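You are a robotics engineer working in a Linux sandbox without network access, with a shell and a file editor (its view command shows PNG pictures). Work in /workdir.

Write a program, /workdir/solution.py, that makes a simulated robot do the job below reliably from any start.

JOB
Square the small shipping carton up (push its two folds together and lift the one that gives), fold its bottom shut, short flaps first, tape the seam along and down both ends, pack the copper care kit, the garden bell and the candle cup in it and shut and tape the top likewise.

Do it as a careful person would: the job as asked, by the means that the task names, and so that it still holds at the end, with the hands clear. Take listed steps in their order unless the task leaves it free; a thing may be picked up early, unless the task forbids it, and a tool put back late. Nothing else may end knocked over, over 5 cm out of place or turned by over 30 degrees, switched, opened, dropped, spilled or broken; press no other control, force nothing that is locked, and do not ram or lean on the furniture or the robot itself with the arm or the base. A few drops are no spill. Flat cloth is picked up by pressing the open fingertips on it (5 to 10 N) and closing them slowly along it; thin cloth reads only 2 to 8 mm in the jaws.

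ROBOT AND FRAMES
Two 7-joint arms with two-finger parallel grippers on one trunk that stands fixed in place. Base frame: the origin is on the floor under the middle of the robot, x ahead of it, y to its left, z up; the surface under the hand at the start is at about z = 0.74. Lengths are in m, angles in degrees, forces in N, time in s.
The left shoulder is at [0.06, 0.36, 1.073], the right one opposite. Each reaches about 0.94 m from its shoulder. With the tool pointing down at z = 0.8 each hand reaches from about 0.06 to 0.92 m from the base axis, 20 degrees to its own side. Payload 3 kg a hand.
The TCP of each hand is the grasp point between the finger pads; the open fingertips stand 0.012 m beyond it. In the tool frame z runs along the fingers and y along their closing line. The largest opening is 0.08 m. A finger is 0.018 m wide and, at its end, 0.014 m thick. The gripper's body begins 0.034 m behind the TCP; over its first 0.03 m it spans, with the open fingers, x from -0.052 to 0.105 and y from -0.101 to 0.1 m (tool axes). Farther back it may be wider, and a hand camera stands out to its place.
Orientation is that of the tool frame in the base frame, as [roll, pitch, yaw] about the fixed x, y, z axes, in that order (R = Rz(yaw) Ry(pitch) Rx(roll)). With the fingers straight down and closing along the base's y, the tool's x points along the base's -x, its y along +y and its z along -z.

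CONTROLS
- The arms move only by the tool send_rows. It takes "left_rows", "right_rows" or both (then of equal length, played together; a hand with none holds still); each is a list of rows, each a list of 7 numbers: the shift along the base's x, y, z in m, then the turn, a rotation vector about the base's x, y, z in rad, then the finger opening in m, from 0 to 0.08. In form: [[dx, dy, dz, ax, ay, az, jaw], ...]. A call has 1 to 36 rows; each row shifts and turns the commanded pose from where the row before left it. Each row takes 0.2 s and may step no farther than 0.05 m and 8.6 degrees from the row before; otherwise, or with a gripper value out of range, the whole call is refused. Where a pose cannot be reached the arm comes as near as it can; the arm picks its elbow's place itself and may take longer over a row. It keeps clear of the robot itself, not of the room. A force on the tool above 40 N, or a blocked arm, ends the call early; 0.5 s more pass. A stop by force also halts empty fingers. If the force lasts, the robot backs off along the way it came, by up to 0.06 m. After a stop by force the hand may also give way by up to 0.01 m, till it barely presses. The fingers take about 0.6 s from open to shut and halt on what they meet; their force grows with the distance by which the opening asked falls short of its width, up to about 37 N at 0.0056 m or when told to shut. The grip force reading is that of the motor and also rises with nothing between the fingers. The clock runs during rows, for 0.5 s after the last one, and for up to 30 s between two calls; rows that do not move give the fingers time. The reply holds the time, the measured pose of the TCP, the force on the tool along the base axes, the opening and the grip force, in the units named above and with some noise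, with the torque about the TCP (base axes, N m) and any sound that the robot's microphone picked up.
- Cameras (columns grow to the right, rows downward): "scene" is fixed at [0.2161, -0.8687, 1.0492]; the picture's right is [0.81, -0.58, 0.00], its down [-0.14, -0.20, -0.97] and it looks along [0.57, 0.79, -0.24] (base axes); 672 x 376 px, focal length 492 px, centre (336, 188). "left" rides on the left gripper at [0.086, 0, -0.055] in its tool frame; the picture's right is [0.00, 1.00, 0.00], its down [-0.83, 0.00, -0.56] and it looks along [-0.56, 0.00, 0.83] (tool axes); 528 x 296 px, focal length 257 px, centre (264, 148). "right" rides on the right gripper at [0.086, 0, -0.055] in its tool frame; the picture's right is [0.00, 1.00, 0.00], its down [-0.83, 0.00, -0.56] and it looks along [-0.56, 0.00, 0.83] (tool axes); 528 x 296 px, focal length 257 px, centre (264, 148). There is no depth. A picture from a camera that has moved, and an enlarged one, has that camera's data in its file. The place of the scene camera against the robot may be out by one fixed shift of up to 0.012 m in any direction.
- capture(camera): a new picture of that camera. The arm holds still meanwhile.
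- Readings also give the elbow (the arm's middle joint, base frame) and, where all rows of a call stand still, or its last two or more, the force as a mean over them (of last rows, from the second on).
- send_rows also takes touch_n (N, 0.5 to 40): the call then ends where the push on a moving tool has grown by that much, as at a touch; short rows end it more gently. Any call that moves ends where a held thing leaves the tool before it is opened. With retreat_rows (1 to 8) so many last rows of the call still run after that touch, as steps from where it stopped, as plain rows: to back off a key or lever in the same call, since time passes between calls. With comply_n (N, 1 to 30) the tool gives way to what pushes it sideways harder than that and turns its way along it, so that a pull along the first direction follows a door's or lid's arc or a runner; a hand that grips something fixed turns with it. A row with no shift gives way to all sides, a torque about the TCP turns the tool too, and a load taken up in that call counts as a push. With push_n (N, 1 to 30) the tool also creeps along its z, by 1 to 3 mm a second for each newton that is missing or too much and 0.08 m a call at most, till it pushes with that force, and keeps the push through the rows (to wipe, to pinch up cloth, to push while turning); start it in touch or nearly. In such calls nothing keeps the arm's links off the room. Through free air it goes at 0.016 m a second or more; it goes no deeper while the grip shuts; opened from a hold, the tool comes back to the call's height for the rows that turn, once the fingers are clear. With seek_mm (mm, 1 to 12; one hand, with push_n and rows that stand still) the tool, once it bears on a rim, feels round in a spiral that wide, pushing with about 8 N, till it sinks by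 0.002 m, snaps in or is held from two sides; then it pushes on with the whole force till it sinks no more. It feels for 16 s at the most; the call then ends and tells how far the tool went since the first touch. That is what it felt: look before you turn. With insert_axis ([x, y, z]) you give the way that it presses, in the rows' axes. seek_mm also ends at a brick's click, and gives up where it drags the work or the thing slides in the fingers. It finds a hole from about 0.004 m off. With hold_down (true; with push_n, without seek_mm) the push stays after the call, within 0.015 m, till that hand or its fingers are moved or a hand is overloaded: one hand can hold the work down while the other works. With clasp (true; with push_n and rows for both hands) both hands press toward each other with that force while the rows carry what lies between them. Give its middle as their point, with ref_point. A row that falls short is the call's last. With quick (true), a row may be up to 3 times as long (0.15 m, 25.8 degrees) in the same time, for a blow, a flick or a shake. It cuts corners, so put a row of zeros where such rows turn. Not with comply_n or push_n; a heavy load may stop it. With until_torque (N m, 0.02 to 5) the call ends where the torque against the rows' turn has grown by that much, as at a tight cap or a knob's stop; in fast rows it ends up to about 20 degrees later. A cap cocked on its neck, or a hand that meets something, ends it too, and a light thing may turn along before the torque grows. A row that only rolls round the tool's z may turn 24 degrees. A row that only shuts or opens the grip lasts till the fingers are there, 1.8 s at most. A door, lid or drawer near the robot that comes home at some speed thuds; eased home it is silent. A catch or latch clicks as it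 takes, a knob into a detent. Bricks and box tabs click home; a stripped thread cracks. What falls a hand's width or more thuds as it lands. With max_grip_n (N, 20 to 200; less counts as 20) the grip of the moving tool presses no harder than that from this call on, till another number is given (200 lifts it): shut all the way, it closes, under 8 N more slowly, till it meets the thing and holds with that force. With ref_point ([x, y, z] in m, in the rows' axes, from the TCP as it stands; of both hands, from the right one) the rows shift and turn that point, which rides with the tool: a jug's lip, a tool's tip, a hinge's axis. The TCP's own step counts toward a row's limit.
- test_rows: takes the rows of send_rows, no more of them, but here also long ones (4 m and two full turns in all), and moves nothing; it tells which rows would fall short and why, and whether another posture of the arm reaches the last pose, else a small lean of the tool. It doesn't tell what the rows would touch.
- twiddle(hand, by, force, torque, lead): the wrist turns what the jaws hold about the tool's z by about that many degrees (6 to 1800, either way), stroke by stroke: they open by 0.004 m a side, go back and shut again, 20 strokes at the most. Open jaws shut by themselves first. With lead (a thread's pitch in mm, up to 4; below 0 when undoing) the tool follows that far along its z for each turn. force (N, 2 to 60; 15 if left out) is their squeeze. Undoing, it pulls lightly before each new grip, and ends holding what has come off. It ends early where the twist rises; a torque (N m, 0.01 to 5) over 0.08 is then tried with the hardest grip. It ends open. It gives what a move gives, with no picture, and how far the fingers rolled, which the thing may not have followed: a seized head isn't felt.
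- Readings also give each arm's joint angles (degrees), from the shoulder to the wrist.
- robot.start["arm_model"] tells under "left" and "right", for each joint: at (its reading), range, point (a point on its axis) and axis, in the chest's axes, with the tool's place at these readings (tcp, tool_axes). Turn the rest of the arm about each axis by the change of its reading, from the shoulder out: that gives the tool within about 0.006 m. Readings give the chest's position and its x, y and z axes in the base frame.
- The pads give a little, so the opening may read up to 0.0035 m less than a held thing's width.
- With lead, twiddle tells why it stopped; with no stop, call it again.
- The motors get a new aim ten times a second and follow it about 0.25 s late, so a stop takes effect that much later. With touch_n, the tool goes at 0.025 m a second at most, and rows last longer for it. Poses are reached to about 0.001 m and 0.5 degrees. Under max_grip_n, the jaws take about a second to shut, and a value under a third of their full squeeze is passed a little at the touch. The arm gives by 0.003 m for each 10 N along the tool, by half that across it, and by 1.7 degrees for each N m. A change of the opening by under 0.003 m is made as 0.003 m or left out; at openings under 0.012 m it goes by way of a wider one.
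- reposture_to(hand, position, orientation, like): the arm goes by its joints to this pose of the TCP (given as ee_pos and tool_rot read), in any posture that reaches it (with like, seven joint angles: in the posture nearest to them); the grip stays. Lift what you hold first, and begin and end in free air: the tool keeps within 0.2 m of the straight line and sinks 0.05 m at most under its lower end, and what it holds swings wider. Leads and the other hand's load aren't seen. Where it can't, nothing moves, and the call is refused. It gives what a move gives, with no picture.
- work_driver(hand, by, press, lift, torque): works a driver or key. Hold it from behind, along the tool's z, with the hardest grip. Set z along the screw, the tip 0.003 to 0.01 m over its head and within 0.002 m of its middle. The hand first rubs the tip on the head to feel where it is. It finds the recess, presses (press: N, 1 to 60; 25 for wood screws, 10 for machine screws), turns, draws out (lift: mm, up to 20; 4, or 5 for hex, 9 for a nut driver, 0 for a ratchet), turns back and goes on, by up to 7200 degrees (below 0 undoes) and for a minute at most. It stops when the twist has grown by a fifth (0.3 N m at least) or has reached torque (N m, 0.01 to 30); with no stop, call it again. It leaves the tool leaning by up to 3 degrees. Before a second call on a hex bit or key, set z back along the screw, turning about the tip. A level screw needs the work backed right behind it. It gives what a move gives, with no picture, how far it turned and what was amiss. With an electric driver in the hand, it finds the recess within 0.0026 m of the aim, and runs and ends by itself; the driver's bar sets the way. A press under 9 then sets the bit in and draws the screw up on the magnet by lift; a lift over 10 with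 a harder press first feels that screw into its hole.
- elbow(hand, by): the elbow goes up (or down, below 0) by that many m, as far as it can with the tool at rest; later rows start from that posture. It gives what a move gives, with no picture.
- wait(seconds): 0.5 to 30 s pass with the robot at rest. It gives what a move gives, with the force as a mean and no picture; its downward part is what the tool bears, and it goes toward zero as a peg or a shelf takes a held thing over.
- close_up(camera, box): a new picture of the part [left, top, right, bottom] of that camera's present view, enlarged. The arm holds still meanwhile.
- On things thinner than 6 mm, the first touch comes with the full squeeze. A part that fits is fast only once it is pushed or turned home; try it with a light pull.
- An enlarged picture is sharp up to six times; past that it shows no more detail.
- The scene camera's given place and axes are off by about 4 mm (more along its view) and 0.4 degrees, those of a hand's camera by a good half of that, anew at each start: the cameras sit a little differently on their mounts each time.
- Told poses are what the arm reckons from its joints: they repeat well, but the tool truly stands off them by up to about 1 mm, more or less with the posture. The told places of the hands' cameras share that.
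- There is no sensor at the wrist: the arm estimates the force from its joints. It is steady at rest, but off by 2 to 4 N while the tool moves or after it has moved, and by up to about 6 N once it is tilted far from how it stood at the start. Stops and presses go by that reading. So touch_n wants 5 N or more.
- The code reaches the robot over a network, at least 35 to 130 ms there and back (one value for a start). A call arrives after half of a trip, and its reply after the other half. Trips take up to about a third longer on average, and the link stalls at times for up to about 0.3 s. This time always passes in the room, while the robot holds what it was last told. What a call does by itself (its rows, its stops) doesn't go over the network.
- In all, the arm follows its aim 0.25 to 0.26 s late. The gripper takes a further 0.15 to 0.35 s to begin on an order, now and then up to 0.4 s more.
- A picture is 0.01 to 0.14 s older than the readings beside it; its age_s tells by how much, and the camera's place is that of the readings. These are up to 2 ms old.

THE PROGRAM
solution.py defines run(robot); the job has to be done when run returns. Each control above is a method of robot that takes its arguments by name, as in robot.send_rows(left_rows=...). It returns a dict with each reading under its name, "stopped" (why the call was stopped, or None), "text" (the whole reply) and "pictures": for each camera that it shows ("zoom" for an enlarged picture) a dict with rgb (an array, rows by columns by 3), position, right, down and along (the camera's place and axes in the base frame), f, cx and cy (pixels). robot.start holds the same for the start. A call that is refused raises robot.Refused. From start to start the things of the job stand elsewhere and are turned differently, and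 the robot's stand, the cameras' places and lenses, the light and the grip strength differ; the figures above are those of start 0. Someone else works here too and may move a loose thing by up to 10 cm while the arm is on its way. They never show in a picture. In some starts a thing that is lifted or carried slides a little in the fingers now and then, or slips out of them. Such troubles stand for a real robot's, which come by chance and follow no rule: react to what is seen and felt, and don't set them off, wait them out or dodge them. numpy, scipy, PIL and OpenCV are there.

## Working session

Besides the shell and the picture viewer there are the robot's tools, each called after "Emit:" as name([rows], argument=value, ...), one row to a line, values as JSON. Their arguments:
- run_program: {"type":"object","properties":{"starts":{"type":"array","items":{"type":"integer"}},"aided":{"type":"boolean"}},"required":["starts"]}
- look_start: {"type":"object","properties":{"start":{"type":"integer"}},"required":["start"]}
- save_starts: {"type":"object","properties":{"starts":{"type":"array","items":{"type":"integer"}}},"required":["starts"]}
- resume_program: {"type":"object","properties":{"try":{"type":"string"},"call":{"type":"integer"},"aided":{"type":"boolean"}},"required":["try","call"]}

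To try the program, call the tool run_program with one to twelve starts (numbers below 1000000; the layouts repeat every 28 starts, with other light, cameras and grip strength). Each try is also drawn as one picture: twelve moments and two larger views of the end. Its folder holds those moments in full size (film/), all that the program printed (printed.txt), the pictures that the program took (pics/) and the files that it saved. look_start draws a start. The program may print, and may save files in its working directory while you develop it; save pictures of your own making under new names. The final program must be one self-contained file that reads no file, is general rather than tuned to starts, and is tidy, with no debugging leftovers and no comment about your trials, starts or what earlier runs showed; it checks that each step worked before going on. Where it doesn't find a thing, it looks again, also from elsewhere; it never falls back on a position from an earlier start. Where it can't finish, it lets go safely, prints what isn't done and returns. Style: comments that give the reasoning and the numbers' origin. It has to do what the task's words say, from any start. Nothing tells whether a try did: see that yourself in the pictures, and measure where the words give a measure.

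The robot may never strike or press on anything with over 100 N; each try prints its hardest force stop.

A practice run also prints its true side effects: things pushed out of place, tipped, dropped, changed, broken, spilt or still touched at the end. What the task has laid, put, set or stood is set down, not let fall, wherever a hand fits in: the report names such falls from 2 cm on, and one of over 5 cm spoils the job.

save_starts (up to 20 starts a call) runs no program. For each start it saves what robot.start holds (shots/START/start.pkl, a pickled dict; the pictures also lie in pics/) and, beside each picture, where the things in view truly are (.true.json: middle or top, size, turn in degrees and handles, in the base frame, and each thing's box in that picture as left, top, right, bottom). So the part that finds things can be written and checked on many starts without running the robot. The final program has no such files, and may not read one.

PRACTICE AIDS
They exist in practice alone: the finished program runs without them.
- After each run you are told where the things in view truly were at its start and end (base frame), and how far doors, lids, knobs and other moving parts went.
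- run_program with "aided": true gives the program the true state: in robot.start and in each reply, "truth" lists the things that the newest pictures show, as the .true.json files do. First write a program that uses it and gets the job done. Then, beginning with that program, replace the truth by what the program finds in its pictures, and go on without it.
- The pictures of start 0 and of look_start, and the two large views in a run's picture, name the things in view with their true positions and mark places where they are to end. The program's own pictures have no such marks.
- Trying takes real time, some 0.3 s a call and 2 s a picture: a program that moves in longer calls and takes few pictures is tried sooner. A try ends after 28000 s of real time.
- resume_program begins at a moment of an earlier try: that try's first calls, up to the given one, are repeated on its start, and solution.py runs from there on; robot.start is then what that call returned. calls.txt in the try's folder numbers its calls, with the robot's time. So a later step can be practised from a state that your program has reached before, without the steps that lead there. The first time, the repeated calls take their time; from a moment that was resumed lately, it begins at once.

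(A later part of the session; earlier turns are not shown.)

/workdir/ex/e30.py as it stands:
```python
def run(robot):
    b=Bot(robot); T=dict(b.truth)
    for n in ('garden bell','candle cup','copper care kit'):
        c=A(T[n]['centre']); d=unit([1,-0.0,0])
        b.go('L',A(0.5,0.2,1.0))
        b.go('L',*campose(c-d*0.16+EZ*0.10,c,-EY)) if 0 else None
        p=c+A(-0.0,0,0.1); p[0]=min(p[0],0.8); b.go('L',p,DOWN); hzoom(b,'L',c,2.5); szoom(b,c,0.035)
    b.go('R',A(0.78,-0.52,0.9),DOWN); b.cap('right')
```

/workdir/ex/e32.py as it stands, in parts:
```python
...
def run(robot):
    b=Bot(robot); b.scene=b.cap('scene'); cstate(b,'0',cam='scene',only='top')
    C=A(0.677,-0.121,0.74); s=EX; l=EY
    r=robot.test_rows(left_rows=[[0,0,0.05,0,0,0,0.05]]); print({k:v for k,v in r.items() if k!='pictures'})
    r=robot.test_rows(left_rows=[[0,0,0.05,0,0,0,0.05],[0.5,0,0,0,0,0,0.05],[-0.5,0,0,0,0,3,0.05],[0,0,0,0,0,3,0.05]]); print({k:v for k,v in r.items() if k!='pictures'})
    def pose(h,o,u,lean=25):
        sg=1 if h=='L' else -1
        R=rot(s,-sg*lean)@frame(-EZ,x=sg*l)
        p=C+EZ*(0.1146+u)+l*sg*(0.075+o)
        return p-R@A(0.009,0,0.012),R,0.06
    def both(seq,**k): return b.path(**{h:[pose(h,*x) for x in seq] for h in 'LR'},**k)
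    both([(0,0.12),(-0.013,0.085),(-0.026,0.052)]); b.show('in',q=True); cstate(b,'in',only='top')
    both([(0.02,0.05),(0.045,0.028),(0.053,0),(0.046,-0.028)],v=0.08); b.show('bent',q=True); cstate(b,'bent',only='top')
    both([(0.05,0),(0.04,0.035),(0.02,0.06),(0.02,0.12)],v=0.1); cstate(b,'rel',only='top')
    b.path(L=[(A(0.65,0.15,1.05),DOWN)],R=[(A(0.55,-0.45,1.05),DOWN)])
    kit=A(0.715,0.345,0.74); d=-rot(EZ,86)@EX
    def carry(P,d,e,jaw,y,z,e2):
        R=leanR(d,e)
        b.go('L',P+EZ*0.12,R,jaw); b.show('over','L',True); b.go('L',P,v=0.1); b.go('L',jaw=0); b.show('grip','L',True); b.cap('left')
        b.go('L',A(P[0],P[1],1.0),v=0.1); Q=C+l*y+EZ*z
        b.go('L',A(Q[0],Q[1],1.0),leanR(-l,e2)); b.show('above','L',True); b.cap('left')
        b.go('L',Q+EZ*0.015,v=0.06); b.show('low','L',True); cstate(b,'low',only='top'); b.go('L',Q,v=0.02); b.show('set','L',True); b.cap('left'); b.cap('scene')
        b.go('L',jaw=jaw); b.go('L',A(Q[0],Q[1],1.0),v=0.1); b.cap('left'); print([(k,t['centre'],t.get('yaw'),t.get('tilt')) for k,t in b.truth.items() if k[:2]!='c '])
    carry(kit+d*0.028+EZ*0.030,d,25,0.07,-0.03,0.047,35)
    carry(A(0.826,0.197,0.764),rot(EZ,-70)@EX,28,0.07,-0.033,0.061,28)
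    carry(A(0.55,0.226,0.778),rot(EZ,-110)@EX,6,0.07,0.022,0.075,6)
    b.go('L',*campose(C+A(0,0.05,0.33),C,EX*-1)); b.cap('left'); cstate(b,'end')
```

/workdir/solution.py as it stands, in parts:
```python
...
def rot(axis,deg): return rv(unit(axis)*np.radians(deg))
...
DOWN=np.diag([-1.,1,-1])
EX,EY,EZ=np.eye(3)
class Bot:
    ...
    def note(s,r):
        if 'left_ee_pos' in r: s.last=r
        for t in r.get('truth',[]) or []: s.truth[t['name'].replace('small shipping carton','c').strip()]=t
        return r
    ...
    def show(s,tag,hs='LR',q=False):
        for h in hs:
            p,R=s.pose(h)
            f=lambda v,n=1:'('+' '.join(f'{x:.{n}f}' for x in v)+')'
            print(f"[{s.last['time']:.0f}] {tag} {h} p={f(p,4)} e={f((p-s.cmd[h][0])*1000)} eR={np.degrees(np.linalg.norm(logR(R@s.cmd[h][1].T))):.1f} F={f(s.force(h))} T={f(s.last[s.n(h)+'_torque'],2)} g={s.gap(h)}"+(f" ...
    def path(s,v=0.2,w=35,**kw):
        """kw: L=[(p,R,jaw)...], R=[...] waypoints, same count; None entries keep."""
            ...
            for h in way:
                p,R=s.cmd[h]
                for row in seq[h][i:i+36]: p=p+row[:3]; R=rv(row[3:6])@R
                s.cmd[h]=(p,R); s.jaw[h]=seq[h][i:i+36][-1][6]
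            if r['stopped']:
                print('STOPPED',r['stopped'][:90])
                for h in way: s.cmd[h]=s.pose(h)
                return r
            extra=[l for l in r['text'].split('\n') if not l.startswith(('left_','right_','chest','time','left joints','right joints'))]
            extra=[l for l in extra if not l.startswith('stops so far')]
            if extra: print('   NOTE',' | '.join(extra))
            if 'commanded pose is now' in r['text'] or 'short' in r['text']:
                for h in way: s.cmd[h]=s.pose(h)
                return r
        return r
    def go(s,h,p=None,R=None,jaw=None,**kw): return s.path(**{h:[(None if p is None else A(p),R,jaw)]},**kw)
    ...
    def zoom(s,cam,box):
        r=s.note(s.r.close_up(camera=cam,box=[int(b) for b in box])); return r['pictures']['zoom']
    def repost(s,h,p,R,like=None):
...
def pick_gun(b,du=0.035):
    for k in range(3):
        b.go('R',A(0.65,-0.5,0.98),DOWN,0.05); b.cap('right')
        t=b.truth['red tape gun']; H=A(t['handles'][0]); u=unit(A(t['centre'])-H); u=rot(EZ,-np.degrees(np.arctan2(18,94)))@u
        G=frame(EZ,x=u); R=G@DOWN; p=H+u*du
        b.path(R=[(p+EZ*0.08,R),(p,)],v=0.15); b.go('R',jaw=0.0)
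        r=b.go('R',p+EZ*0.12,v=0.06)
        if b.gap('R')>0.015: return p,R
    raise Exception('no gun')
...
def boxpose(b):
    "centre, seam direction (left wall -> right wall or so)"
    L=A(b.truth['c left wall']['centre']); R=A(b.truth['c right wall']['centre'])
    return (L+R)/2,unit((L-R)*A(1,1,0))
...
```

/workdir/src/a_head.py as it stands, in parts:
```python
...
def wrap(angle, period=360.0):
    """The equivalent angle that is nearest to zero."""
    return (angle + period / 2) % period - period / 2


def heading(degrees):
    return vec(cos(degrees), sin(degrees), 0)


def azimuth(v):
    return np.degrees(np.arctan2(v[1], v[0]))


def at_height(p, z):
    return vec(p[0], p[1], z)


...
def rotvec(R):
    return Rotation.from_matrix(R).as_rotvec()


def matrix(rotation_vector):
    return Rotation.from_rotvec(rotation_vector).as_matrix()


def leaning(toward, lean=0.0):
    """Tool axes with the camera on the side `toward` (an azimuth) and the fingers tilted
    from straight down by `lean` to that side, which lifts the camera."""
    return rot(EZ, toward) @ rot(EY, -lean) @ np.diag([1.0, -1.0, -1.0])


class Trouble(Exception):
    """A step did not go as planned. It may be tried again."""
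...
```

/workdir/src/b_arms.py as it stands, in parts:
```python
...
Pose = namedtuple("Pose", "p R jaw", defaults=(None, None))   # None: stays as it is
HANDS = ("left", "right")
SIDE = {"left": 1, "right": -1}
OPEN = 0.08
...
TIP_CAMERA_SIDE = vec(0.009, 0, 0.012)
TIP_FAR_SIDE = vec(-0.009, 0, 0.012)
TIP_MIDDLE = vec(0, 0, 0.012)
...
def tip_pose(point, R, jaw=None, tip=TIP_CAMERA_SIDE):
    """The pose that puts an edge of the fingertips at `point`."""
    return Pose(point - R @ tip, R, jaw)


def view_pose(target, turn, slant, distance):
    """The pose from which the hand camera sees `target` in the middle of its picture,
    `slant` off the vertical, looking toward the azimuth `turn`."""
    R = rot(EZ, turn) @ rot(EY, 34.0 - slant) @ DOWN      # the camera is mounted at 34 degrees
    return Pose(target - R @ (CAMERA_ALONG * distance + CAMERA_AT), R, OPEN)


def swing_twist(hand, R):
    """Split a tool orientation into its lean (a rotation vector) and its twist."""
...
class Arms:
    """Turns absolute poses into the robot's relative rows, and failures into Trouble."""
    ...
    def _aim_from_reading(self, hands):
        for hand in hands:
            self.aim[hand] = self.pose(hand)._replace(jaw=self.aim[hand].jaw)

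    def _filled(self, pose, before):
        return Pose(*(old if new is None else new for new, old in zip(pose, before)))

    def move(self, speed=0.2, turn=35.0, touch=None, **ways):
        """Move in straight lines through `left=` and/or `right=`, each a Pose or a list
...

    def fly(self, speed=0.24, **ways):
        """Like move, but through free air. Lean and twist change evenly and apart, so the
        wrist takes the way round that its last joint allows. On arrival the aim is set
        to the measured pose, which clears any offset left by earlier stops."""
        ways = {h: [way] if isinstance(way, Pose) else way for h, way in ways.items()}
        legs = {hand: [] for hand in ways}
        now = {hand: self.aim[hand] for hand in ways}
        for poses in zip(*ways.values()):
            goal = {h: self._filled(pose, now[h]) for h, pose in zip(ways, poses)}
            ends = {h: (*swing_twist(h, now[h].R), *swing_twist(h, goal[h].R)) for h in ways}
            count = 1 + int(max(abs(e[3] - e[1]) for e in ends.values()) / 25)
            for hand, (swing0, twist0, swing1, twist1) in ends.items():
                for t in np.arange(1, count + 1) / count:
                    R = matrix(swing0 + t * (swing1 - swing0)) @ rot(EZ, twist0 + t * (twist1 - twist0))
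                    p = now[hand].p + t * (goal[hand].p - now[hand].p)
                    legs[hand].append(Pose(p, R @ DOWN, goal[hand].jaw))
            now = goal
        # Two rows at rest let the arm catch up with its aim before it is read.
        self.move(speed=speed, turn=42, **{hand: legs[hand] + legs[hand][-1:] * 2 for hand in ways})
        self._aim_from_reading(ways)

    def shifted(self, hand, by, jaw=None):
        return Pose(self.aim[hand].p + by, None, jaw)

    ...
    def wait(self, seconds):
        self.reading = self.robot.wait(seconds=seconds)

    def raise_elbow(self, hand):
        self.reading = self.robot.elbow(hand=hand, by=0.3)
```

```bash
cd /workdir && python3 - <<'E'
import re
s=open('src/b_arms.py').read()
a=s.index('    def fly(self'); b=s.index('    def shifted(')
s=s[:a]+'''    def _legs(self, ways):
        """Cut free-air moves into legs along which lean and twist change evenly and
        apart, so that the wrist takes the way round that its last joint allows."""
        ways = {h: [way] if isinstance(way, Pose) else way for h, way in ways.items()}
        legs = {hand: [] for hand in ways}
        now = {hand: self.aim[hand] for hand in ways}
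        for poses in zip(*ways.values()):
            goal = {h: self._filled(pose, now[h]) for h, pose in zip(ways, poses)}
            ends = {h: (*swing_twist(h, now[h].R), *swing_twist(h, goal[h].R)) for h in ways}
            count = 1 + int(max(abs(e[3] - e[1]) for e in ends.values()) / 33)
            for hand, (swing0, twist0, swing1, twist1) in ends.items():
                for t in np.arange(1, count + 1) / count:
                    lean = matrix(swing0 + t * (swing1 - swing0))
                    R = lean @ rot(EZ, twist0 + t * (twist1 - twist0)) @ DOWN
                    p = now[hand].p + t * (goal[hand].p - now[hand].p)
                    legs[hand].append(Pose(p, R, goal[hand].jaw))
            now = goal
        return legs

    def fly(self, speed=0.24, **ways):
        """Like move, but through free air. On arrival the aim is set to the measured
        pose, which clears any offset that earlier stops have left."""
        # Two rows at rest let the arm catch up with its aim before it is read.
        legs = {hand: way + way[-1:] * 2 for hand, way in self._legs(ways).items()}
        self.move(speed=speed, turn=42, **legs)
        self._aim_from_reading(ways)

    def can_fly(self, hand, way):
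        rows, now = [], self.aim[hand]
        for pose in self._legs({hand: way})[hand]:
            rows.append([*map(float, np.r_[pose.p - now.p, rotvec(pose.R @ now.R.T)]), OPEN])
            now = pose
        try:
            return "every row is in reach" in self.robot.test_rows(**{hand + "_rows": rows})["text"]
        except self.robot.Refused:
            return False

'''+s[b:]
open('src/b_arms.py','w').write(s)
E
cat > src/c_things.py <<'E'

# ---------------------------------------------------------------------------------------
# The things of the job (sizes measured on them)
# ---------------------------------------------------------------------------------------
BOARD = 0.0036           # thickness of the corrugated board
HALF_LONG = 0.1118       # middle of the box to the middle of a short wall
HALF_SHORT = 0.0768      # middle of the box to the middle of a long wall
WALL = 0.111             # height of the walls
FLAP = 0.075             # hinge to free edge
FLAT_HALF = (0.185, 0.13)   # half the flat carton: fold to fold, and flap edge to flap edge


class Flat(namedtuple("Flat", "centre yaw")):
    """The flat carton. `yaw` points from the raised fold, which gives, to the other one."""


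class Box(namedtuple("Box", "stance centre yaw shear flaps", defaults=(0.0, (0.0,) * 4))):
    """The squared carton. `stance` is "lying" (on a long wall), "inverted" (on its top
    flaps) or "upright". `centre` is the point of the table under its middle, `yaw` the
    direction of the long walls and `shear` how far the short walls are off square.
    `flaps` holds how far the upper flaps are bent inward: the short ones at +along and
    -along, then the long ones at +across and -across."""

    @property
    def along(self):
        return heading(self.yaw)

    @property
    def across(self):
        return heading(self.yaw + 90)

    @property
    def hinge(self):
        """Height over the table of the upper long flaps' hinges."""
        return FLAP + WALL + 0.0005 if self.stance == "inverted" else WALL + 0.002

    def point(self, along, across, up):
        """A point in the box's own directions; `up` counts from the long flaps' hinges."""
        return self.centre + along * self.along + across * self.across + (self.hinge + up) * EZ


Good = namedtuple("Good", "name centre yaw size")   # centre on the table; size as it lies
SIZE = {"kit": (0.092, 0.050, 0.032), "bell": (0.053, 0.053, 0.051), "cup": (0.049, 0.049, 0.038)}

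# The gun's frame: origin in the middle of the handle, x toward the nose, z along the
# axis of the roll (up as it lies on the table).
Gun = namedtuple("Gun", "p R")
GUN_HEIGHT = 0.029                      # of its origin, as it lies
ROLL_AT, ROLL_RADIUS = vec(0.132, 0.028, 0), 0.053
ROLLER_AT = vec(0.2368, -0.0324, 0)     # the pressure roller, 12 mm in radius

E
cat > src/e_job.py <<'E'

# ---------------------------------------------------------------------------------------
# The job
# ---------------------------------------------------------------------------------------
# The box stands here: within both arms' reach, with room to turn it over in front of the
# leaflet, and where the right wrist can follow the tape gun down both of its ends.
WORK = vec(0.68, -0.10, TABLE)
# The hands rest where their cameras see the box from the front left and the front right.
REST = {hand: view_pose(WORK + 0.12 * EZ, -50 * SIDE[hand], 39, 0.5) for hand in HANDS}
SURVEY = {"left": view_pose(vec(0.72, 0.12, TABLE), 0, 22, 0.52),
          "right": view_pose(vec(0.74, -0.44, TABLE), 0, 22, 0.52)}

# The gun is held by the front of its handle. The fingers lean 26 degrees toward the nose
# so that the camera clears the roll. In the gun's frame:
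GUN_GRIP = Pose(vec(0.04, 0, -0.005), leaning(0, 26))

# How the goods are held for packing and where they go. All three are stacked in the 70 mm
# strip that the top's short flaps do not sweep: the kit across the bottom, the bell and
# the cup on it. The hand only fits into the box with its bar along the seam and its camera
# over a long wall, and the leans lift the camera over that wall.
# ahead, up: the TCP from the good's foot; across, height: the TCP in the box.
Packing = namedtuple("Packing", "ahead up lean box_lean across height")
PACKING = {"kit": Packing(0.028, 0.030, 18, 30, -0.030, 0.052),
           "bell": Packing(0.0, 0.024, 28, 28, -0.033, 0.061),
           "cup": Packing(0.0, 0.038, 6, 6, 0.022, 0.075)}
PARK_X = {"kit": 0.60, "cup": 0.69, "bell": 0.78}   # the tallest farthest from the left wrist


def block_points(low, high):
    axes = [np.linspace(a, b, 2 + int((b - a) / 0.015)) for a, b in zip(low, high)]
    return np.stack(np.meshgrid(*axes), -1).reshape(-1, 3)


# The open hand in its tool frame: fingers, bar, motor and camera.
HAND_POINTS = np.vstack([
    block_points((-0.009, 0.036, -0.034), (0.009, 0.054, 0.012)),
    block_points((-0.009, -0.054, -0.034), (0.009, -0.036, 0.012)),
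    block_points((-0.024, -0.101, -0.064), (0.024, 0.101, -0.034)),
    block_points((-0.052, -0.03, -0.1), (-0.03, 0.03, -0.06)),
    block_points((0.074, -0.02, -0.086), (0.113, 0.02, -0.047))])


def distance_to(points, thing):
    """How far points are beside or above a thing on the table (negative: inside it)."""
    local = (points - thing.centre) @ rot(EZ, thing.yaw)
    if thing.size[0] == thing.size[1]:
        beside = np.hypot(local[:, 0], local[:, 1]) - thing.size[0] / 2
    else:
        beside = (np.abs(local[:, :2]) - np.array(thing.size[:2]) / 2).max(axis=1)
    return np.maximum(beside, local[:, 2] - thing.size[2])


def clearance(pose, obstacles):
    """The least distance between the open hand and the obstacles or, for all but the
    fingers, the table."""
    points = HAND_POINTS @ pose.R.T + pose.p
    body = points[HAND_POINTS[:, 2] < -0.033]
    return min([body[:, 2].min() - TABLE] + [distance_to(points, o).min() for o in obstacles])


def stretch(pose):
    """Distance from the left shoulder to the wrist, which the arm limits to 0.715 m. The
    wrist is 0.207 m behind the TCP and 0.088 m off the tool's axis (from the arm model)."""
    to_shoulder = vec(0.06, 0.36, 1.073) - (pose.p - 0.207 * pose.R[:, 2])
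    axial = to_shoulder @ pose.R[:, 2]
    return np.hypot(axial, np.linalg.norm(to_shoulder - axial * pose.R[:, 2]) - 0.088)


def strain(pose):
    """0 where the left arm reaches a pose with ease, 1 near its limits."""
    twist = swing_twist("left", pose.R)[1]
    return max(0.0, (stretch(pose) - 0.64) / 0.055, (twist - 75) / 25, (-190 - twist) / 30)


def footprint(thing):
    corners = np.array([(x, y, 0) for x in (-0.5, 0, 0.5) for y in (-0.5, 0, 0.5)]) * thing.size
    return corners @ rot(EZ, thing.yaw).T + thing.centre


class Job:
    def __init__(self, robot):
        self.arms = Arms(robot)
        self.eyes = Eyes(robot, self.arms)
        self.table = None       # near edge (x) and left edge (y)
        self.flat = self.box = self.gun_home = None
        self.goods = {}         # those that are still on the table
        self.squaring_y = WORK[1]

    # ----- helpers ---------------------------------------------------------------------
    def rest(self, *hands):
        """Back to the resting poses; first straight up, over the highest flap."""
        hands = hands or HANDS
        self.arms.fly(**{h: [Pose(at_height(self.arms.aim[h].p, max(self.arms.aim[h].p[2], 1.06))),
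                             REST[h]] for h in hands})

    def both(self, pose_of, steps, speed):
        """Move the hands in mirror image through pose_of(hand, *step) for each step."""
        self.arms.move(speed=speed, turn=25, **{h: [pose_of(h, *s) for s in steps] for h in HANDS})

    def both_fly(self, pose_of, steps):
        self.arms.fly(**{h: [pose_of(h, *s) for s in steps] for h in HANDS})

    def look_at_box(self, expected=None):
        self.box = self.eyes.find_box(self.eyes.shoot(*HANDS), expected or self.box)
        return self.box

    # ----- looking round ---------------------------------------------------------------
    def survey(self):
        self.arms.fly(**SURVEY)
        pictures = self.eyes.shoot(*HANDS)
        self.table = self.eyes.find_table(pictures)
        self.flat = self.eyes.find_flat(pictures)
        self.gun_home = self.eyes.find_gun(pictures)
        self.goods = {name: self.eyes.find_good(name, pictures) for name in SIZE}
        # While squaring, the right camera is low and reaches 0.385 m to the right of the
        # lower long wall's middle; it has to stay clear of the gun's roll.
        roll = self.gun_home.p + self.gun_home.R @ ROLL_AT
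        self.squaring_y = max(WORK[1] - 0.01, roll[1] + ROLL_RADIUS + 0.385)

    # ----- goods -----------------------------------------------------------------------
    def obstacles(self, name):
        others = [good for good in self.goods.values() if good.name != name]
        if self.box is None:
            return others
        spread = 2 * (HALF_SHORT + FLAP)
        return others + [Good("box", self.box.centre, self.box.yaw, (0.23, spread, 0.19))]

    def grasps(self, good, ahead, up, leans):
        """Ways to take a good with the left hand, the best first, as (pose, toward, lean)."""
        round_one = good.size[0] == good.size[1]
        rated = []
        for toward in np.arange(-180, 180, 15) if round_one else (good.yaw, good.yaw + 180):
            for lean in leans:
                pose = Pose(good.centre + ahead * heading(toward) + up * EZ, leaning(toward, lean), OPEN)
                room = clearance(pose, self.obstacles(good.name))
                load = max(strain(pose), strain(pose._replace(p=pose.p + 0.1 * EZ)))
                if room > 0.003 and load < 1.3:
                    cost = load + max(0.0, 0.02 - room) / 0.01 + abs(lean) / 100
                    rated.append((cost + abs(wrap(toward + 90)) / 1000, pose, toward, lean))
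        return [entry[1:] for entry in sorted(rated, key=lambda entry: entry[0])]

    def packing_grasps(self, good):
        how = PACKING[good.name]
        return self.grasps(good, how.ahead, how.up, [how.lean])

    def strip_start(self):
        """Turning the box over, the left camera comes down to 26 mm over the table up to
        0.245 m to the left of the box's middle. The goods wait beyond that."""
        return max(self.squaring_y, WORK[1]) + 0.255

    def is_parked(self, good):
        return footprint(good)[:, 1].min() > self.strip_start() - 0.008 and \
            any(strain(pose) < 0.9 for pose, _, _ in self.packing_grasps(good)[:1])

    def parking_places(self, good):
        """Free places in the strip, the best first."""
        near, left = self.table
        half = good.size[0] / 2
        rated = []
        for x in np.arange(near + 0.04, 0.81, 0.015):
            first = self.strip_start() + half
            for y in np.arange(first, max(left - half - 0.015, first) + 0.001, 0.015):
                place = good._replace(centre=vec(x, y, TABLE), yaw=-90.0)
                room = min([0.05] + [distance_to(footprint(place), o).min() for o in self.obstacles(good.name)])
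                if room > 0.025:
                    cost = abs(x - PARK_X[good.name]) + 0.5 * abs(y - first - 0.02) + 10 * (0.05 - room)
                    rated.append((cost, place))
        return [place for _, place in sorted(rated, key=lambda entry: entry[0])]

    def plan_parking(self, good):
        """A grasp and the pose in which the hand sets the good down, or None."""
        obstacles = self.obstacles(good.name)
        round_one = good.size[0] == good.size[1]
        grasps = self.grasps(good, 0.0, min(0.026, good.size[2] - 0.008), (0, 10, 20, 30, 40))
        for grasp, toward, lean in grasps[:8]:
            for place in self.parking_places(good)[:12]:
                turns = (0, -30, 30, -60, 60, -90, 90) if round_one else (wrap(-90 - toward), wrap(90 - toward))
                for turn in sorted(turns, key=abs):
                    goal = Pose(at_height(place.centre, grasp.p[2]), leaning(toward + turn, lean))
                    if strain(goal) > 1 or clearance(goal, obstacles) < 0.008:
                        continue
                    way = [Pose(p + dz * EZ, R) for (p, R, _), heights in
                           ((grasp, (0.1, 0, 0.07)), (goal, (0.07, 0, 0.1))) for dz in heights]
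                    if self.arms.can_fly("left", way):
                        return grasp, goal
        return None

    def take(self, good, grasp):
        """Close the left hand on a good, after a last look from above it."""
        arms = self.arms
        arms.fly(left=Pose(grasp.p + 0.1 * EZ, grasp.R, OPEN))
        seen = self.eyes.find_good(good.name, self.eyes.shoot("left"), good)
        shift, turn = seen.centre - good.centre, wrap(seen.yaw - good.yaw, 180)
        self.goods[good.name] = seen
        if np.linalg.norm(shift) > 0.012 or abs(turn) > 10:
            raise Trouble(f"the {good.name} is not where it was")
        grasp = Pose(seen.centre + rot(EZ, turn) @ (grasp.p - good.centre), rot(EZ, turn) @ grasp.R)
        arms.move(left=[Pose(grasp.p + 0.06 * EZ, grasp.R), grasp], speed=0.1)
        if arms.grip("left", 0.0) < 0.02:
            raise Trouble(f"the fingers missed the {good.name}")

    def look_at_goods(self):
        self.arms.fly(left=[Pose(at_height(self.arms.aim["left"].p, max(self.arms.aim["left"].p[2], 0.9))),
                            SURVEY["left"]])
        pictures = self.eyes.shoot("left")
        self.goods = {name: self.eyes.find_good(name, pictures) for name in self.goods}

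    def park_goods(self):
        arms = self.arms
        for _ in range(6):
            waiting = [good for good in self.goods.values() if not self.is_parked(good)]
            if not waiting:
                return
            for good in sorted(waiting, key=lambda g: -g.size[2]):
                plan = self.plan_parking(good)
                if plan:
                    break
            else:
                raise Trouble("no way to move the goods aside")
            grasp, goal = plan
            self.take(good, grasp)
            # 0.07 m lifts its foot over the other goods.
            arms.move(left=arms.shifted("left", 0.07 * EZ), speed=0.08)
            arms.fly(left=Pose(goal.p + 0.07 * EZ, goal.R), speed=0.15)
            arms.move(left=Pose(goal.p + 0.012 * EZ), speed=0.08)
            arms.move(left=Pose(goal.p + 0.0005 * EZ), speed=0.03)
            arms.grip("left", OPEN)
            self.look_at_goods()
        raise Trouble("the goods are still in the way")

    # ----- the flat carton -------------------------------------------------------------
    def slide_flat(self):
        """Slide the carton under the open right fingers to where it is squared."""
        arms = self.arms
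        goal = vec(WORK[0], self.squaring_y - 0.075, TABLE)
        for _ in range(5):
            arms.fly(right=view_pose(self.flat.centre, 0, 22, 0.4))
            flat = self.flat = self.eyes.find_flat(self.eyes.shoot("right"), self.flat)
            turn = wrap(90 - flat.yaw)
            if np.linalg.norm(goal - flat.centre) < 0.012 and abs(turn) < 4:
                return
            turn = np.clip(turn, -60, 60)

            def pose(t, up):
                p = flat.centre + t * (goal - flat.centre) + up * EZ
                return tip_pose(p, leaning(180 + (t - 0.5) * turn), OPEN, TIP_MIDDLE)

            arms.fly(right=[pose(0, 0.12), pose(0, 0.025)])
            # The carton is 12 mm thick; 5 mm less gives about 12 N.
            arms.move(right=pose(0, 0.007), speed=0.03)
            arms.move(right=pose(1, 0.007), speed=0.08, turn=20)
            arms.move(right=pose(1, 0.1))
            self.flat = Flat(goal, flat.yaw + turn)
        raise Trouble("the flat carton does not slide into place")

    def calibrate(self):
        centre = self.flat.centre
        self.rest()
        pictures = self.eyes.shoot(*HANDS)
        for hand in HANDS:
            for turn, slant, distance in ((10, 28, 0.30), (-100, 32, 0.36)):
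                target = centre + 0.06 * EY if hand == "left" else centre
                self.arms.fly(**{hand: view_pose(target, turn * SIDE[hand], slant, distance)})
                pictures += self.eyes.shoot(hand)
            self.rest(hand)
        self.flat = self.eyes.calibrate(pictures, self.flat)

    def square(self):
        """Push the folds together. The right one gives: it is led up and over in an arc."""
        arms, flat = self.arms, self.flat
        middle = flat.centre + 0.075 * heading(flat.yaw)       # of the lower long wall

        def tip(hand, across, up, lean=5, edge=TIP_FAR_SIDE):
            R = leaning(flat.yaw if hand == "left" else flat.yaw + 180, -lean)
            return tip_pose(middle + across * heading(flat.yaw) + up * EZ, R, 0.05, edge)

        def arc(angle, more):
            """The right fold swings on a short wall, 0.15 m, round the lower wall's edge."""
            radius = 0.15 + more
            return tip("right", -0.11 - radius * cos(angle), BOARD + radius * sin(angle))

        arms.fly(left=tip("left", 0.125, 0.08), right=tip("right", -0.275, 0.08))
        self.eyes.confirm_flat(self.eyes.shoot(*HANDS), flat)
        # The left fold lies on the table, the right one 8 mm higher. 8 mm of squeeze on
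        # each side gives the friction that lifts it.
        arms.move(left=tip("left", 0.119, 0.0019), right=tip("right", -0.269, 0.0098), speed=0.08)
        arms.move(left=tip("left", 0.102, 0.0019), right=tip("right", -0.252, 0.0098), speed=0.02)
        arms.move(left=[tip("left", across, 0.0019) for across in (0.102, 0.102, 0.106, 0.110, 0.114)],
                  right=[arc(*s) for s in ((5.5, -0.008), (10.5, -0.006), (15.5, -0.003), (20.5, -0.001), (30, 0))],
                  speed=0.04)
        # The left short wall comes up too; the left hand leans away from it.
        arms.move(left=tip("left", 0.121, 0.0025, 33, TIP_CAMERA_SIDE), speed=0.03)
        arms.move(right=[arc(*s) for s in ((45, -0.001), (60, -0.002), (75, -0.003), (90, -0.006), (97, -0.01))],
                  speed=0.08)
        arms.move(left=[tip("left", 0.15, 0.03, 33, TIP_CAMERA_SIDE), tip("left", 0.2, 0.12, 33, TIP_CAMERA_SIDE),
                        tip("left", 0.27, 0.27, 20, TIP_CAMERA_SIDE)], speed=0.1)
        # Folded card springs back by some 40 degrees, so it is held that far past square.
        arms.move(right=[arc(110, -0.006), arc(126, -0.006)], speed=0.1)
        arms.wait(20)
        arms.move(right=[arc(110, -0.003), arc(90, 0), arc(70, 0.02), arc(70, 0.1)], speed=0.12)
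        self.rest()
        self.look_at_box(Box("lying", middle + 0.03 * heading(flat.yaw), flat.yaw))

    # ----- moving the box --------------------------------------------------------------
    def turn_between_hands(self, start, axis, half, goal, steps):
        """Clasp two opposite walls with the open fingertips and roll the box about the
        line between them (azimuth `axis`), carrying the middle of that line from `start`
        to `goal` and the line itself onto y. Steps are (roll, tilt, height), where tilt
        raises the wrists over the line."""
        def pose(hand, step, gap, rise=0.0):
            roll, tilt, height = steps[step]
            share = np.clip((step % len(steps) - 1) / (len(steps) - 3), 0, 1)
            yaw = axis + share * wrap(90 - axis)
            R = rot(heading(yaw), roll) @ leaning(yaw if hand == "left" else yaw + 180, tilt - 90)
            out = SIDE[hand] * (half + gap + 0.009 * abs(sin(tilt)))
            p = start + share * (goal - start) + out * heading(yaw) + (height + rise) * EZ
            return tip_pose(p, R, 0.05, TIP_MIDDLE)

        squeeze = -0.0035      # about 8 N, which the walls bear
        self.both_fly(pose, [(0, 0.05, 0.2), (0, 0.03, 0.06)])
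        self.eyes.confirm_box(self.eyes.shoot(*HANDS), self.box)
        self.both(pose, [(0, 0.015)], 0.1)
        self.both(pose, [(0, squeeze)], 0.02)
        self.both(pose, [(step, squeeze) for step in range(1, len(steps) - 1)], 0.1)
        self.both(pose, [(-1, squeeze)], 0.04)
        self.both(pose, [(-1, 0.015)], 0.03)
        self.both(pose, [(-1, 0.025, 0.05), (-1, 0.06, 0.2)], 0.2)
        self.rest()

    def stand_up(self):
        """Stand the tube on its far end, so that the bottom flaps point up."""
        box = self.box
        up = 0.10                                   # keeps the hands' bars over the goods
        over_middle = up - (HALF_SHORT + BOARD / 2)
        start = box.centre + over_middle * np.tan(np.radians(box.shear)) * box.along
        # The corners are 0.164 m from the line between the hands.
        heights = ((0, up), (0, 0.14), (22, 0.175), (45, 0.18), (68, 0.175), (90, 0.155), (90, 0.1315))
        self.turn_between_hands(start, box.yaw, HALF_LONG + BOARD / 2, WORK + over_middle * EX,
                                [(roll - 38, 35, height) for roll, height in heights])
        self.look_at_box(Box("inverted", WORK, 90.0, -box.shear))

    def turn_over(self):
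        """Roll the box over onto its taped bottom. The hands start tilted up and, being
        upside down by then, end tilted the other way."""
        box = self.box
        steps = [(0, 35, 0.093), (0, 35, 0.13), (20, 25, 0.17), (45, 14, 0.19), (90, 0, 0.2),
                 (135, -14, 0.19), (160, -22, 0.17), (180, -28, 0.13), (180, -28, 0.098)]
        self.turn_between_hands(box.centre, box.yaw + 90, HALF_SHORT + BOARD / 2, WORK, steps)
        self.look_at_box(Box("upright", WORK, 0.0, -box.shear))

    def swivel(self, yaw):
        """Turn the standing box to `yaw` (0 or 90) by the long flap on its right or far side."""
        arms, box = self.arms, self.box
        turn = wrap(yaw - box.yaw)
        lean = np.clip(box.flaps[3], -25, 25)

        def pose(t, rise=0.0, jaw=None):
            now = box._replace(centre=box.centre + t * (WORK - box.centre), yaw=box.yaw + t * turn)
            # The flap stays as the fingers hold it; it is left leaning out, so that the
            # short flaps can swing past it.
            angle = lean + min(1.0, 3 * t) * (-6 - lean)
            p = now.point(0, -HALF_SHORT + 0.062 * sin(angle), 0.062 * cos(angle) + rise)
            return Pose(p, rot(now.along, -angle) @ leaning(now.yaw + 180), jaw)

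        arms.fly(right=pose(0, 0.06, 0.05))
        self.eyes.confirm_box(self.eyes.shoot(*HANDS), box)
        arms.move(right=pose(0), speed=0.08)
        if not 0.001 < arms.grip("right", 0.0) < 0.01:
            raise Trouble("the fingers missed the long flap")
        arms.move(right=[pose(t) for t in np.arange(1, 7) / 6], speed=0.1, turn=25)
        arms.grip("right", 0.04)
        arms.move(right=pose(1, 0.06))
        self.rest("right")
        self.look_at_box(box._replace(centre=WORK, yaw=yaw, flaps=(*box.flaps[:3], -6.0)))

    # ----- flaps -----------------------------------------------------------------------
    def fold_short_flaps(self):
        """With the seam along y, each hand pushes a short flap in and down with one finger
        and then draws it toward its wall. Bent to 160 degrees it springs back to about level."""
        box = self.box

        def pose(hand, inside, up):
            # `inside`: the pad of the inner finger from the wall. The hands are moved a
            # little away from their cameras, which must clear the near long flap.
            along = SIDE[hand] * (HALF_LONG - BOARD / 2 - inside + OPEN / 2)
            return tip_pose(box.point(along, -0.012, up - BOARD), leaning(box.yaw + 90), OPEN, TIP_MIDDLE)

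        self.both_fly(pose, [(-0.035, 0.13)])
        self.eyes.confirm_box(self.eyes.shoot(*HANDS), box)
        self.both(pose, [(-0.035, 0.055)], 0.1)
        self.both(pose, [(0, 0.055), (0.02, 0.04), (0.02, 0), (0.019, -0.036)], 0.06)
        self.both(pose, [(0.012, -0.036)], 0.03)
        self.both(pose, [(0.02, -0.036), (0.02, 0.0), (0.01, 0.06), (0.0, 0.13)], 0.08)
        self.rest()
        self.look_at_box(box._replace(flaps=(95.0, 95.0, *box.flaps[2:])))

    def at_long_flap(self, hand, inside, up, lean=45):
        """With the seam along x: both fingertips of a hand `inside` the long wall on its
        side and `up` from the hinge, the hand leaning in from outside."""
        point = self.box.point(0, SIDE[hand] * (FLAP - inside), up)
        return tip_pose(point, leaning(self.box.yaw + 90 * SIDE[hand], -lean), 0.06)

    def spread_long_flaps(self):
        """Bend the long flaps out to 120 degrees; they stay at about 60, out of the hand's way."""
        def pose(hand, inside, up):
            return self.at_long_flap(hand, inside, up, 25)

        self.both_fly(pose, [(0, 0.13)])
        self.eyes.confirm_box(self.eyes.shoot(*HANDS), self.box)
        self.both(pose, [(0.013, 0.087), (0.026, 0.054)], 0.1)
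        self.both(pose, [(-0.02, 0.052), (-0.045, 0.03), (-0.053, 0.002), (-0.046, -0.026)], 0.08)
        self.both(pose, [(-0.05, 0.002), (-0.04, 0.037), (-0.02, 0.062), (-0.02, 0.12)], 0.1)
        self.rest()
        self.look_at_box(self.box._replace(flaps=(*self.box.flaps[:2], -60.0, -60.0)))

    def raise_long_flaps(self):
        """Push the spread flaps 43 degrees past upright; they spring back to lean out a little."""
        self.both_fly(self.at_long_flap, [(-0.1, 0.12)])
        self.eyes.confirm_box(self.eyes.shoot(*HANDS), self.box)
        self.both(self.at_long_flap, [(-0.1, 0.03, 50), (-0.085, 0.005, 60)], 0.15)
        self.both(self.at_long_flap, [(-0.05, 0.012, 60), (-0.03, 0.03, 60), (-0.005, 0.05, 50),
                                      (0.025, 0.04), (0.029, 0.037)], 0.08)
        self.both(self.at_long_flap, [(0.01, 0.05), (-0.03, 0.06), (-0.05, 0.13)], 0.1)
        self.rest()
        self.look_at_box(self.box._replace(flaps=(*self.box.flaps[:2], -8.0, -8.0)))

    def fold_long_flaps(self):
        """Fold both long flaps flat at once, so that the light box does not tip. After
        10 s they spring back to about 45 degrees, where one hand can cover both."""
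        self.both_fly(self.at_long_flap, [(-0.06, 0.12)])
        self.eyes.confirm_box(self.eyes.shoot(*HANDS), self.box)
        self.both(self.at_long_flap, [(-0.045, 0.05)], 0.1)
        self.both(self.at_long_flap, [(-0.005, 0.05), (0.025, 0.04), (0.045, 0.02), (0.05, 0.003), (0.05, 0.0)], 0.05)
        self.arms.wait(10)
        self.both(self.at_long_flap, [(0.045, 0.025), (0.01, 0.05), (-0.03, 0.09)], 0.06)
        self.rest()
        self.look_at_box(self.box._replace(flaps=(90.0, 90.0, 45.0, 45.0)))

    # ----- tape ------------------------------------------------------------------------
    def hold_seam(self):
        """The left hand holds both long flaps down near their near end, a finger on each."""
        def pose(up, jaw):
            return tip_pose(self.box.point(-0.08, 0, up), leaning(self.box.yaw + 180, -30), jaw)

        self.arms.fly(left=pose(0.1, OPEN))
        self.eyes.confirm_box(self.eyes.shoot(*HANDS), self.box)
        self.arms.move(left=[pose(0.03, OPEN), pose(0.01, 0.07), pose(0.002, 0.06), pose(-0.008, 0.06)], speed=0.05)
        self.box = self.eyes.find_box(self.eyes.shoot(*HANDS), self.box._replace(flaps=(90.0,) * 4))

    def take_gun(self):
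        arms = self.arms
        gun = self.gun_home
        arms.fly(right=view_pose(gun.p + gun.R @ vec(0.1, 0, 0), azimuth(gun.R[:, 0]) + 60, 25, 0.33))
        gun = self.eyes.find_gun(self.eyes.shoot("right"), gun)
        grasp = Pose(gun.p + gun.R @ GUN_GRIP.p, gun.R @ GUN_GRIP.R, 0.05)
        arms.fly(right=grasp._replace(p=grasp.p + 0.1 * EZ))
        gun = self.gun_home = self.eyes.find_gun(self.eyes.shoot("right"), gun)
        grasp = Pose(gun.p + gun.R @ GUN_GRIP.p, gun.R @ GUN_GRIP.R, 0.05)
        arms.move(right=[grasp._replace(p=grasp.p + up * EZ) for up in (0.06, 0.01)], speed=0.12)
        arms.move(right=grasp, speed=0.03)
        if arms.grip("right", 0.0) < 0.015:
            raise Trouble("the fingers missed the gun")
        self.eyes.shoot("right")
        arms.move(right=arms.shifted("right", 0.12 * EZ), speed=0.06)

    def put_gun_back(self):
        arms, gun = self.arms, self.gun_home
        grip = self.eyes.find_grip(self.eyes.shoot("right"), GUN_GRIP)
        p, R = gun.p + gun.R @ grip.p, gun.R @ grip.R
        arms.fly(right=[Pose(vec(0.55, -0.4, 1.15)), Pose(p + 0.15 * EZ, R)])
        arms.move(right=Pose(p + 0.012 * EZ), speed=0.1)
        arms.move(right=Pose(p + 0.001 * EZ), speed=0.03)
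        arms.grip("right", 0.05)
        arms.move(right=Pose(p + 0.15 * EZ))
        self.rest("right")

    def tape(self):
        """Run the roller up the far wall, along the seam and down the near wall."""
        arms, box = self.arms, self.box
        grip = GUN_GRIP

        def roller(along, up, nose=0.0):
            """The roller's axle in the box's directions, from the top of the shut flaps.
            The gun points down, its nose `nose` degrees ahead of the handle."""
            forward = sin(nose) * box.along - cos(nose) * EZ
            R = np.column_stack([forward, np.cross(-box.across, forward), -box.across])
            return Pose(box.point(along, 0, BOARD + up) + R @ (grip.p - ROLLER_AT), R @ grip.R)

        over = roller(0.14, 0.03)
        arms.fly(right=[Pose(vec(0.7, -0.4, 1.1)), over._replace(p=over.p - 0.15 * EY)])
        grip = self.eyes.find_grip(self.eyes.shoot("right", "left"), grip)
        arms.move(right=roller(0.14, 0.03))
        arms.move(right=roller(0.14, -0.055), speed=0.08)
        # The roller meets the wall at 0.126 m; the rest is preload, for tape sticks from 4 N.
        arms.move(right=roller(0.115, -0.055), speed=0.02)
        arms.move(right=[roller(0.115, -0.005), roller(0.112, 0.005), roller(0.10, 0.008)], speed=0.03)
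        arms.move(right=roller(0.02, 0.008), speed=0.03)
        # The tape now holds the far half, and the left hand moves out of the gun's lane.
        beside = leaning(box.yaw + 90, -40)
        arms.move(left=arms.shifted("left", vec(-0.03, 0, 0.05)))
        arms.fly(left=[arms.shifted("left", 0.1 * EY), tip_pose(box.point(0.02, 0.06, 0.035), beside, 0.06)])
        arms.move(left=tip_pose(box.point(0.02, 0.06, -0.0075), beside), speed=0.04)
        arms.move(right=roller(-0.045, 0.007), speed=0.03)
        arms.raise_elbow("right")      # the wrist's last joints need that for the near wall
        arms.move(right=[roller(-0.10, 0.008, 10), roller(-0.1136, 0.008, 14)], speed=0.03, turn=20)
        # Round the edge the nose is brought forward so that the blade and the roll clear it.
        arms.move(right=[roller(*s) for s in (
            (-0.12, 0.006, 24), (-0.122, 0.003, 37), (-0.123, 0.001, 50), (-0.123, -0.002, 62),
            (-0.120, -0.008, 64), (-0.117, -0.015, 64), (-0.115, -0.022, 64), (-0.112, -0.046, 64))],
            speed=0.02, turn=15)
        # Backing off pulls the tape over the blade.
        arms.move(right=[roller(-0.13, -0.046, 55), roller(-0.16, -0.04, 40), roller(-0.17, 0.07, 20)], speed=0.06)
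        arms.move(left=arms.shifted("left", vec(0, 0.05, 0.06)))
        self.rest("left")

    def seal(self):
        self.hold_seam()
        self.take_gun()
        self.tape()
        self.put_gun_back()
        self.look_at_box()

    # ----- packing ---------------------------------------------------------------------
    def pack(self, name):
        arms, how = self.arms, PACKING[name]
        self.look_at_goods()
        good = self.goods[name]
        grasp = self.packing_grasps(good)[0][0]
        self.take(good, grasp)
        arms.move(left=Pose(at_height(arms.aim["left"].p, 1.0)), speed=0.1)
        box = self.box
        goal = Pose(box.centre + how.across * box.across + how.height * EZ, leaning(box.yaw - 90, how.box_lean))
        arms.fly(left=Pose(at_height(goal.p, 1.0), goal.R), speed=0.15)
        self.eyes.confirm_box(self.eyes.shoot(*HANDS), box)
        arms.move(left=Pose(goal.p + 0.015 * EZ), speed=0.06)
        arms.move(left=goal, speed=0.02)
        arms.grip("left", 0.07)
        arms.move(left=Pose(at_height(goal.p, 1.0)), speed=0.1)
        self.eyes.shoot("left")
        del self.goods[name]

    def pack_goods(self):
        for name in PACKING:
            if name in self.goods:
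                self.pack(name)
        self.rest()
        self.look_at_box()

    def steps(self):
        return [
            ("find the things", self.survey),
            ("move the goods aside", self.park_goods),
            ("slide the carton into place", self.slide_flat),
            ("calibrate the cameras", self.calibrate),
            ("square the carton up", self.square),
            ("stand it up", self.stand_up),
            ("fold the bottom's short flaps", self.fold_short_flaps),
            ("turn the seam toward the robot", lambda: self.swivel(0)),
            ("fold the bottom's long flaps", self.fold_long_flaps),
            ("tape the bottom", self.seal),
            ("turn the box over", self.turn_over),
            ("spread the top's long flaps", self.spread_long_flaps),
            ("pack the goods", self.pack_goods),
            ("raise the top's long flaps", self.raise_long_flaps),
            ("turn the short flaps toward the hands", lambda: self.swivel(90)),
            ("fold the top's short flaps", self.fold_short_flaps),
            ("turn the seam toward the robot", lambda: self.swivel(0)),
            ("fold the top's long flaps", self.fold_long_flaps),
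            ("tape the top", self.seal),
        ]
E
cat > src/dev.py <<'E'

# ======================= development only =======================
import pickle, base64, traceback, sys
np.set_printoptions(precision=4, suppress=True, linewidth=200)
LOG = open('log.txt', 'w')
def log(*a): print(*a, file=LOG, flush=True)
def fm(v, n=1): return '(' + ' '.join(f'{x:.{n}f}' for x in v) + ')'
class Spy:
    """counts calls, logs readings, keeps the truth"""
    def __init__(s, robot, n0):
        s.r = robot; s.start = robot.start; s.Refused = robot.Refused; s.n = n0; s.truth = {}; s.shots = []; s.step = ''; s.job = None; s.fresh = {}
    def __getattr__(s, name):
        f = getattr(s.r, name)
        def call(**kw):
            s.n += 1
            r = f(**kw)
            fr = sys._getframe(1); who = []
            while fr:
                if isinstance(fr.f_locals.get('self'), Job) and fr.f_code.co_name not in ('both', 'both_fly', '<lambda>'): who.append(f'{fr.f_code.co_name}:{fr.f_lineno}')
                fr = fr.f_back
            who = who[0] if who else ''
            for t in r.get('truth') or []:
                k = t['name'].replace('small shipping carton', 'c').strip(); s.truth[k] = t; s.fresh[k] = s.n
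            if name in ('capture', 'close_up'):
                a = s.job.arms
                s.shots.append(dict(n=s.n, cam=kw['camera'], step=s.step, who=who, truth=r.get('truth'), poses={h: tuple(a.pose(h)) for h in HANDS}))
            elif 'left_ee_pos' in r:
                hs = [h for h in HANDS if h + '_rows' in kw or kw.get('hand') == h] or HANDS
                extra = [l for l in r['text'].split('\n') if not l.startswith(('left_', 'right_', 'chest', 'time', 'left joints', 'right joints', 'stops so far'))]
                if name != 'test_rows':
                    log(f"{s.n} [{r['time']:.0f}] {who}", *[f"{h[0].upper()} p{fm(r[h+'_ee_pos'],3)} F{fm(r[h+'_ft_force'],0)} g{r[h+'_finger_gap']*1000:.0f} q{fm(r[h+'_joint angles'],0)}" for h in hs], ' | '.join(extra)[:300])
            return r
        return call
NAMES = {'kit': 'copper care kit', 'bell': 'garden bell', 'cup': 'candle cup'}
def true_flat(T):
    t = T['c']; yaw = wrap(t['yaw'] + 180)
    return Flat(at_height(vec(*t['centre']) - 0.075 * heading(yaw), TABLE), yaw)
def true_box(T, guess):
    L, R, F = (vec(*T[k]['centre']) for k in ('c left wall', 'c right wall', 'c'))
    c = (L + R) / 2; yaw = guess.yaw + wrap(T['c']['yaw'] - guess.yaw, 180)
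    s = heading(yaw); n = EZ if guess.stance == 'lying' else heading(yaw + 90)
    th = T['c left wall']['now']; sg = np.sign((c - F) @ n)
    shear = -(90 - th) * np.sign((L - R) @ s) * sg
    end = 'top' if guess.stance == 'upright' else 'bottom'
    g = lambda w: T.get(f'c {w} {end} flap', {}).get('now', 0.0)
    sh = [g('left'), g('right')][::int(np.sign((L - R) @ s))]; lo = [g('back'), g('front')][::int(sg)]
    return Box(guess.stance, at_height(c, TABLE), yaw, shear, tuple(sh + lo))
def true_good(T, name):
    t = T[NAMES[name]]
    return Good(name, at_height(t['centre'], TABLE), t['yaw'] if name == 'kit' else 0.0, SIZE[name])
def true_gun(T):
    t = T['red tape gun']; return Gun(vec(*t['handles'][0]), rot(EZ, t['yaw']))
def sbox(b): return f'{b.stance} {fm(b.centre[:2],4)} yaw {b.yaw:.1f} shear {b.shear:.1f} flaps {fm(b.flaps,0)}'
class TruthEyes:
    def __init__(s, robot, arms): s.r = robot; s.arms = arms; s.mount = None
    def shoot(s, *hands): return [s.r.capture(camera=h) for h in hands]
    def need(s, *keys):
        if any(s.r.n - s.r.fresh.get(k, -99) > 7 for k in keys): s.r.capture(camera='scene')
        for k in keys:
            if s.r.n - s.r.fresh.get(k, -99) > 7: log('   STALE', k)
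        return s.r.truth
    def find_table(s, pics): return 0.56, s.find_flat(pics).centre[1] + 0.075 + 0.52
    def find_flat(s, pics, guess=None):
        f = true_flat(s.need('c')); log('   flat', f); return f
    calibrate = find_flat
    def confirm_flat(s, pics, guess): pass
    def confirm_box(s, pics, guess): pass
    def find_box(s, pics, guess):
        T = s.need('c', 'c left wall', 'c right wall'); b = true_box(T, guess); log('   box', sbox(b), 'tilt', T['c']['tilt']); return b
    def find_good(s, name, pics, guess=None):
        T = s.need(NAMES[name]); g = true_good(T, name); log('   good', g.name, g.centre, g.yaw, T[NAMES[name]]['tilt']); return g
    def find_gun(s, pics, guess=None): return true_gun(s.need('red tape gun'))
    def find_grip(s, pics, guess):
        t = s.need('red tape gun')['red tape gun']; p, R, _ = s.arms.pose('right'); G = R @ guess.R.T; o = p - G @ guess.p
        log('   grip H', (G.T @ (vec(*t['handles'][0]) - o) * 1000).round(1), 'C', (G.T @ (vec(*t['centre']) - o) * 1000).round(1)); return guess
def plain(v):
    if hasattr(v, '_fields'): return ('NT', type(v).__name__, [plain(x) for x in v])
    if isinstance(v, dict): return {k: plain(x) for k, x in v.items()}
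    return v
def unplain(v):
    if isinstance(v, tuple) and len(v) == 3 and isinstance(v[0], str) and v[0] == 'NT': return globals()[v[1]](*[unplain(x) for x in v[2]])
    if isinstance(v, dict): return {k: unplain(x) for k, x in v.items()}
    return v
if DEV.get('truth'): Eyes = TruthEyes
def run(robot):
    st = pickle.loads(base64.b64decode(DEV['state'])) if DEV.get('state') else None
    spy = Spy(robot, st['n'] if st else 0); job = spy.job = Job(spy); states = {}
    if st:
        job.__dict__.update(unplain(st['job'])); job.eyes.mount = st['mount']
        for h in HANDS: job.arms.aim[h] = job.arms.aim[h]._replace(jaw=st['jaw'][h])
    try:
        for i, (name, step) in enumerate(job.steps()):
            if st and i < st['i']: continue
            states[i] = dict(i=i, n=spy.n, mount=job.eyes.mount, jaw={h: job.arms.aim[h].jaw for h in HANDS}, job=plain({k: v for k, v in job.__dict__.items() if k not in ('arms', 'eyes')}))
            if i >= DEV.get('stop', 99): break
            spy.step = f'{i} {name}'; log(f'== {i} {name} (call {spy.n})')
            step()
        print('ok', i, 'calls', spy.n)
    except Exception as e:
        print('FAILED', spy.step, 'call', spy.n, repr(e)[:150]); log(traceback.format_exc())
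    pickle.dump(dict(states=states, shots=spy.shots), open('dev.pkl', 'wb'))
E
cat > tools/build.py <<'E'
#!/usr/bin/env python3
"""build.py [truth] [stop=N] [from=RUN:STEP] [final]"""
import sys,glob,pickle,base64,os
os.chdir('/workdir'); a=sys.argv[1:]; DEV={}
for x in a:
    if x.startswith('stop='): DEV['stop']=int(x[5:])
    elif x.startswith('from='):
        r,i=x[5:].split(':'); d=glob.glob(f'runs/{r}*')[0]; st=pickle.load(open(d+'/dev.pkl','rb'))['states'][int(i)]
        DEV['state']=base64.b64encode(pickle.dumps(st)).decode(); print('resume',os.path.basename(d),'call',st['n'])
    elif '=' in x: DEV[x.split('=')[0]]=eval(x.split('=')[1])
    else: DEV[x]=True
s=''.join(open(f).read() for f in sorted(glob.glob('src/[a-y]_*.py')))
if not DEV.get('final'): s+=f'\nDEV={DEV!r}\n'+open('src/dev.py').read()
compile(s,'solution.py','exec'); open('solution.py','w').write(s)
E
chmod +x tools/build.py; tools/build.py truth stop=6
```

```text
(no output)
```

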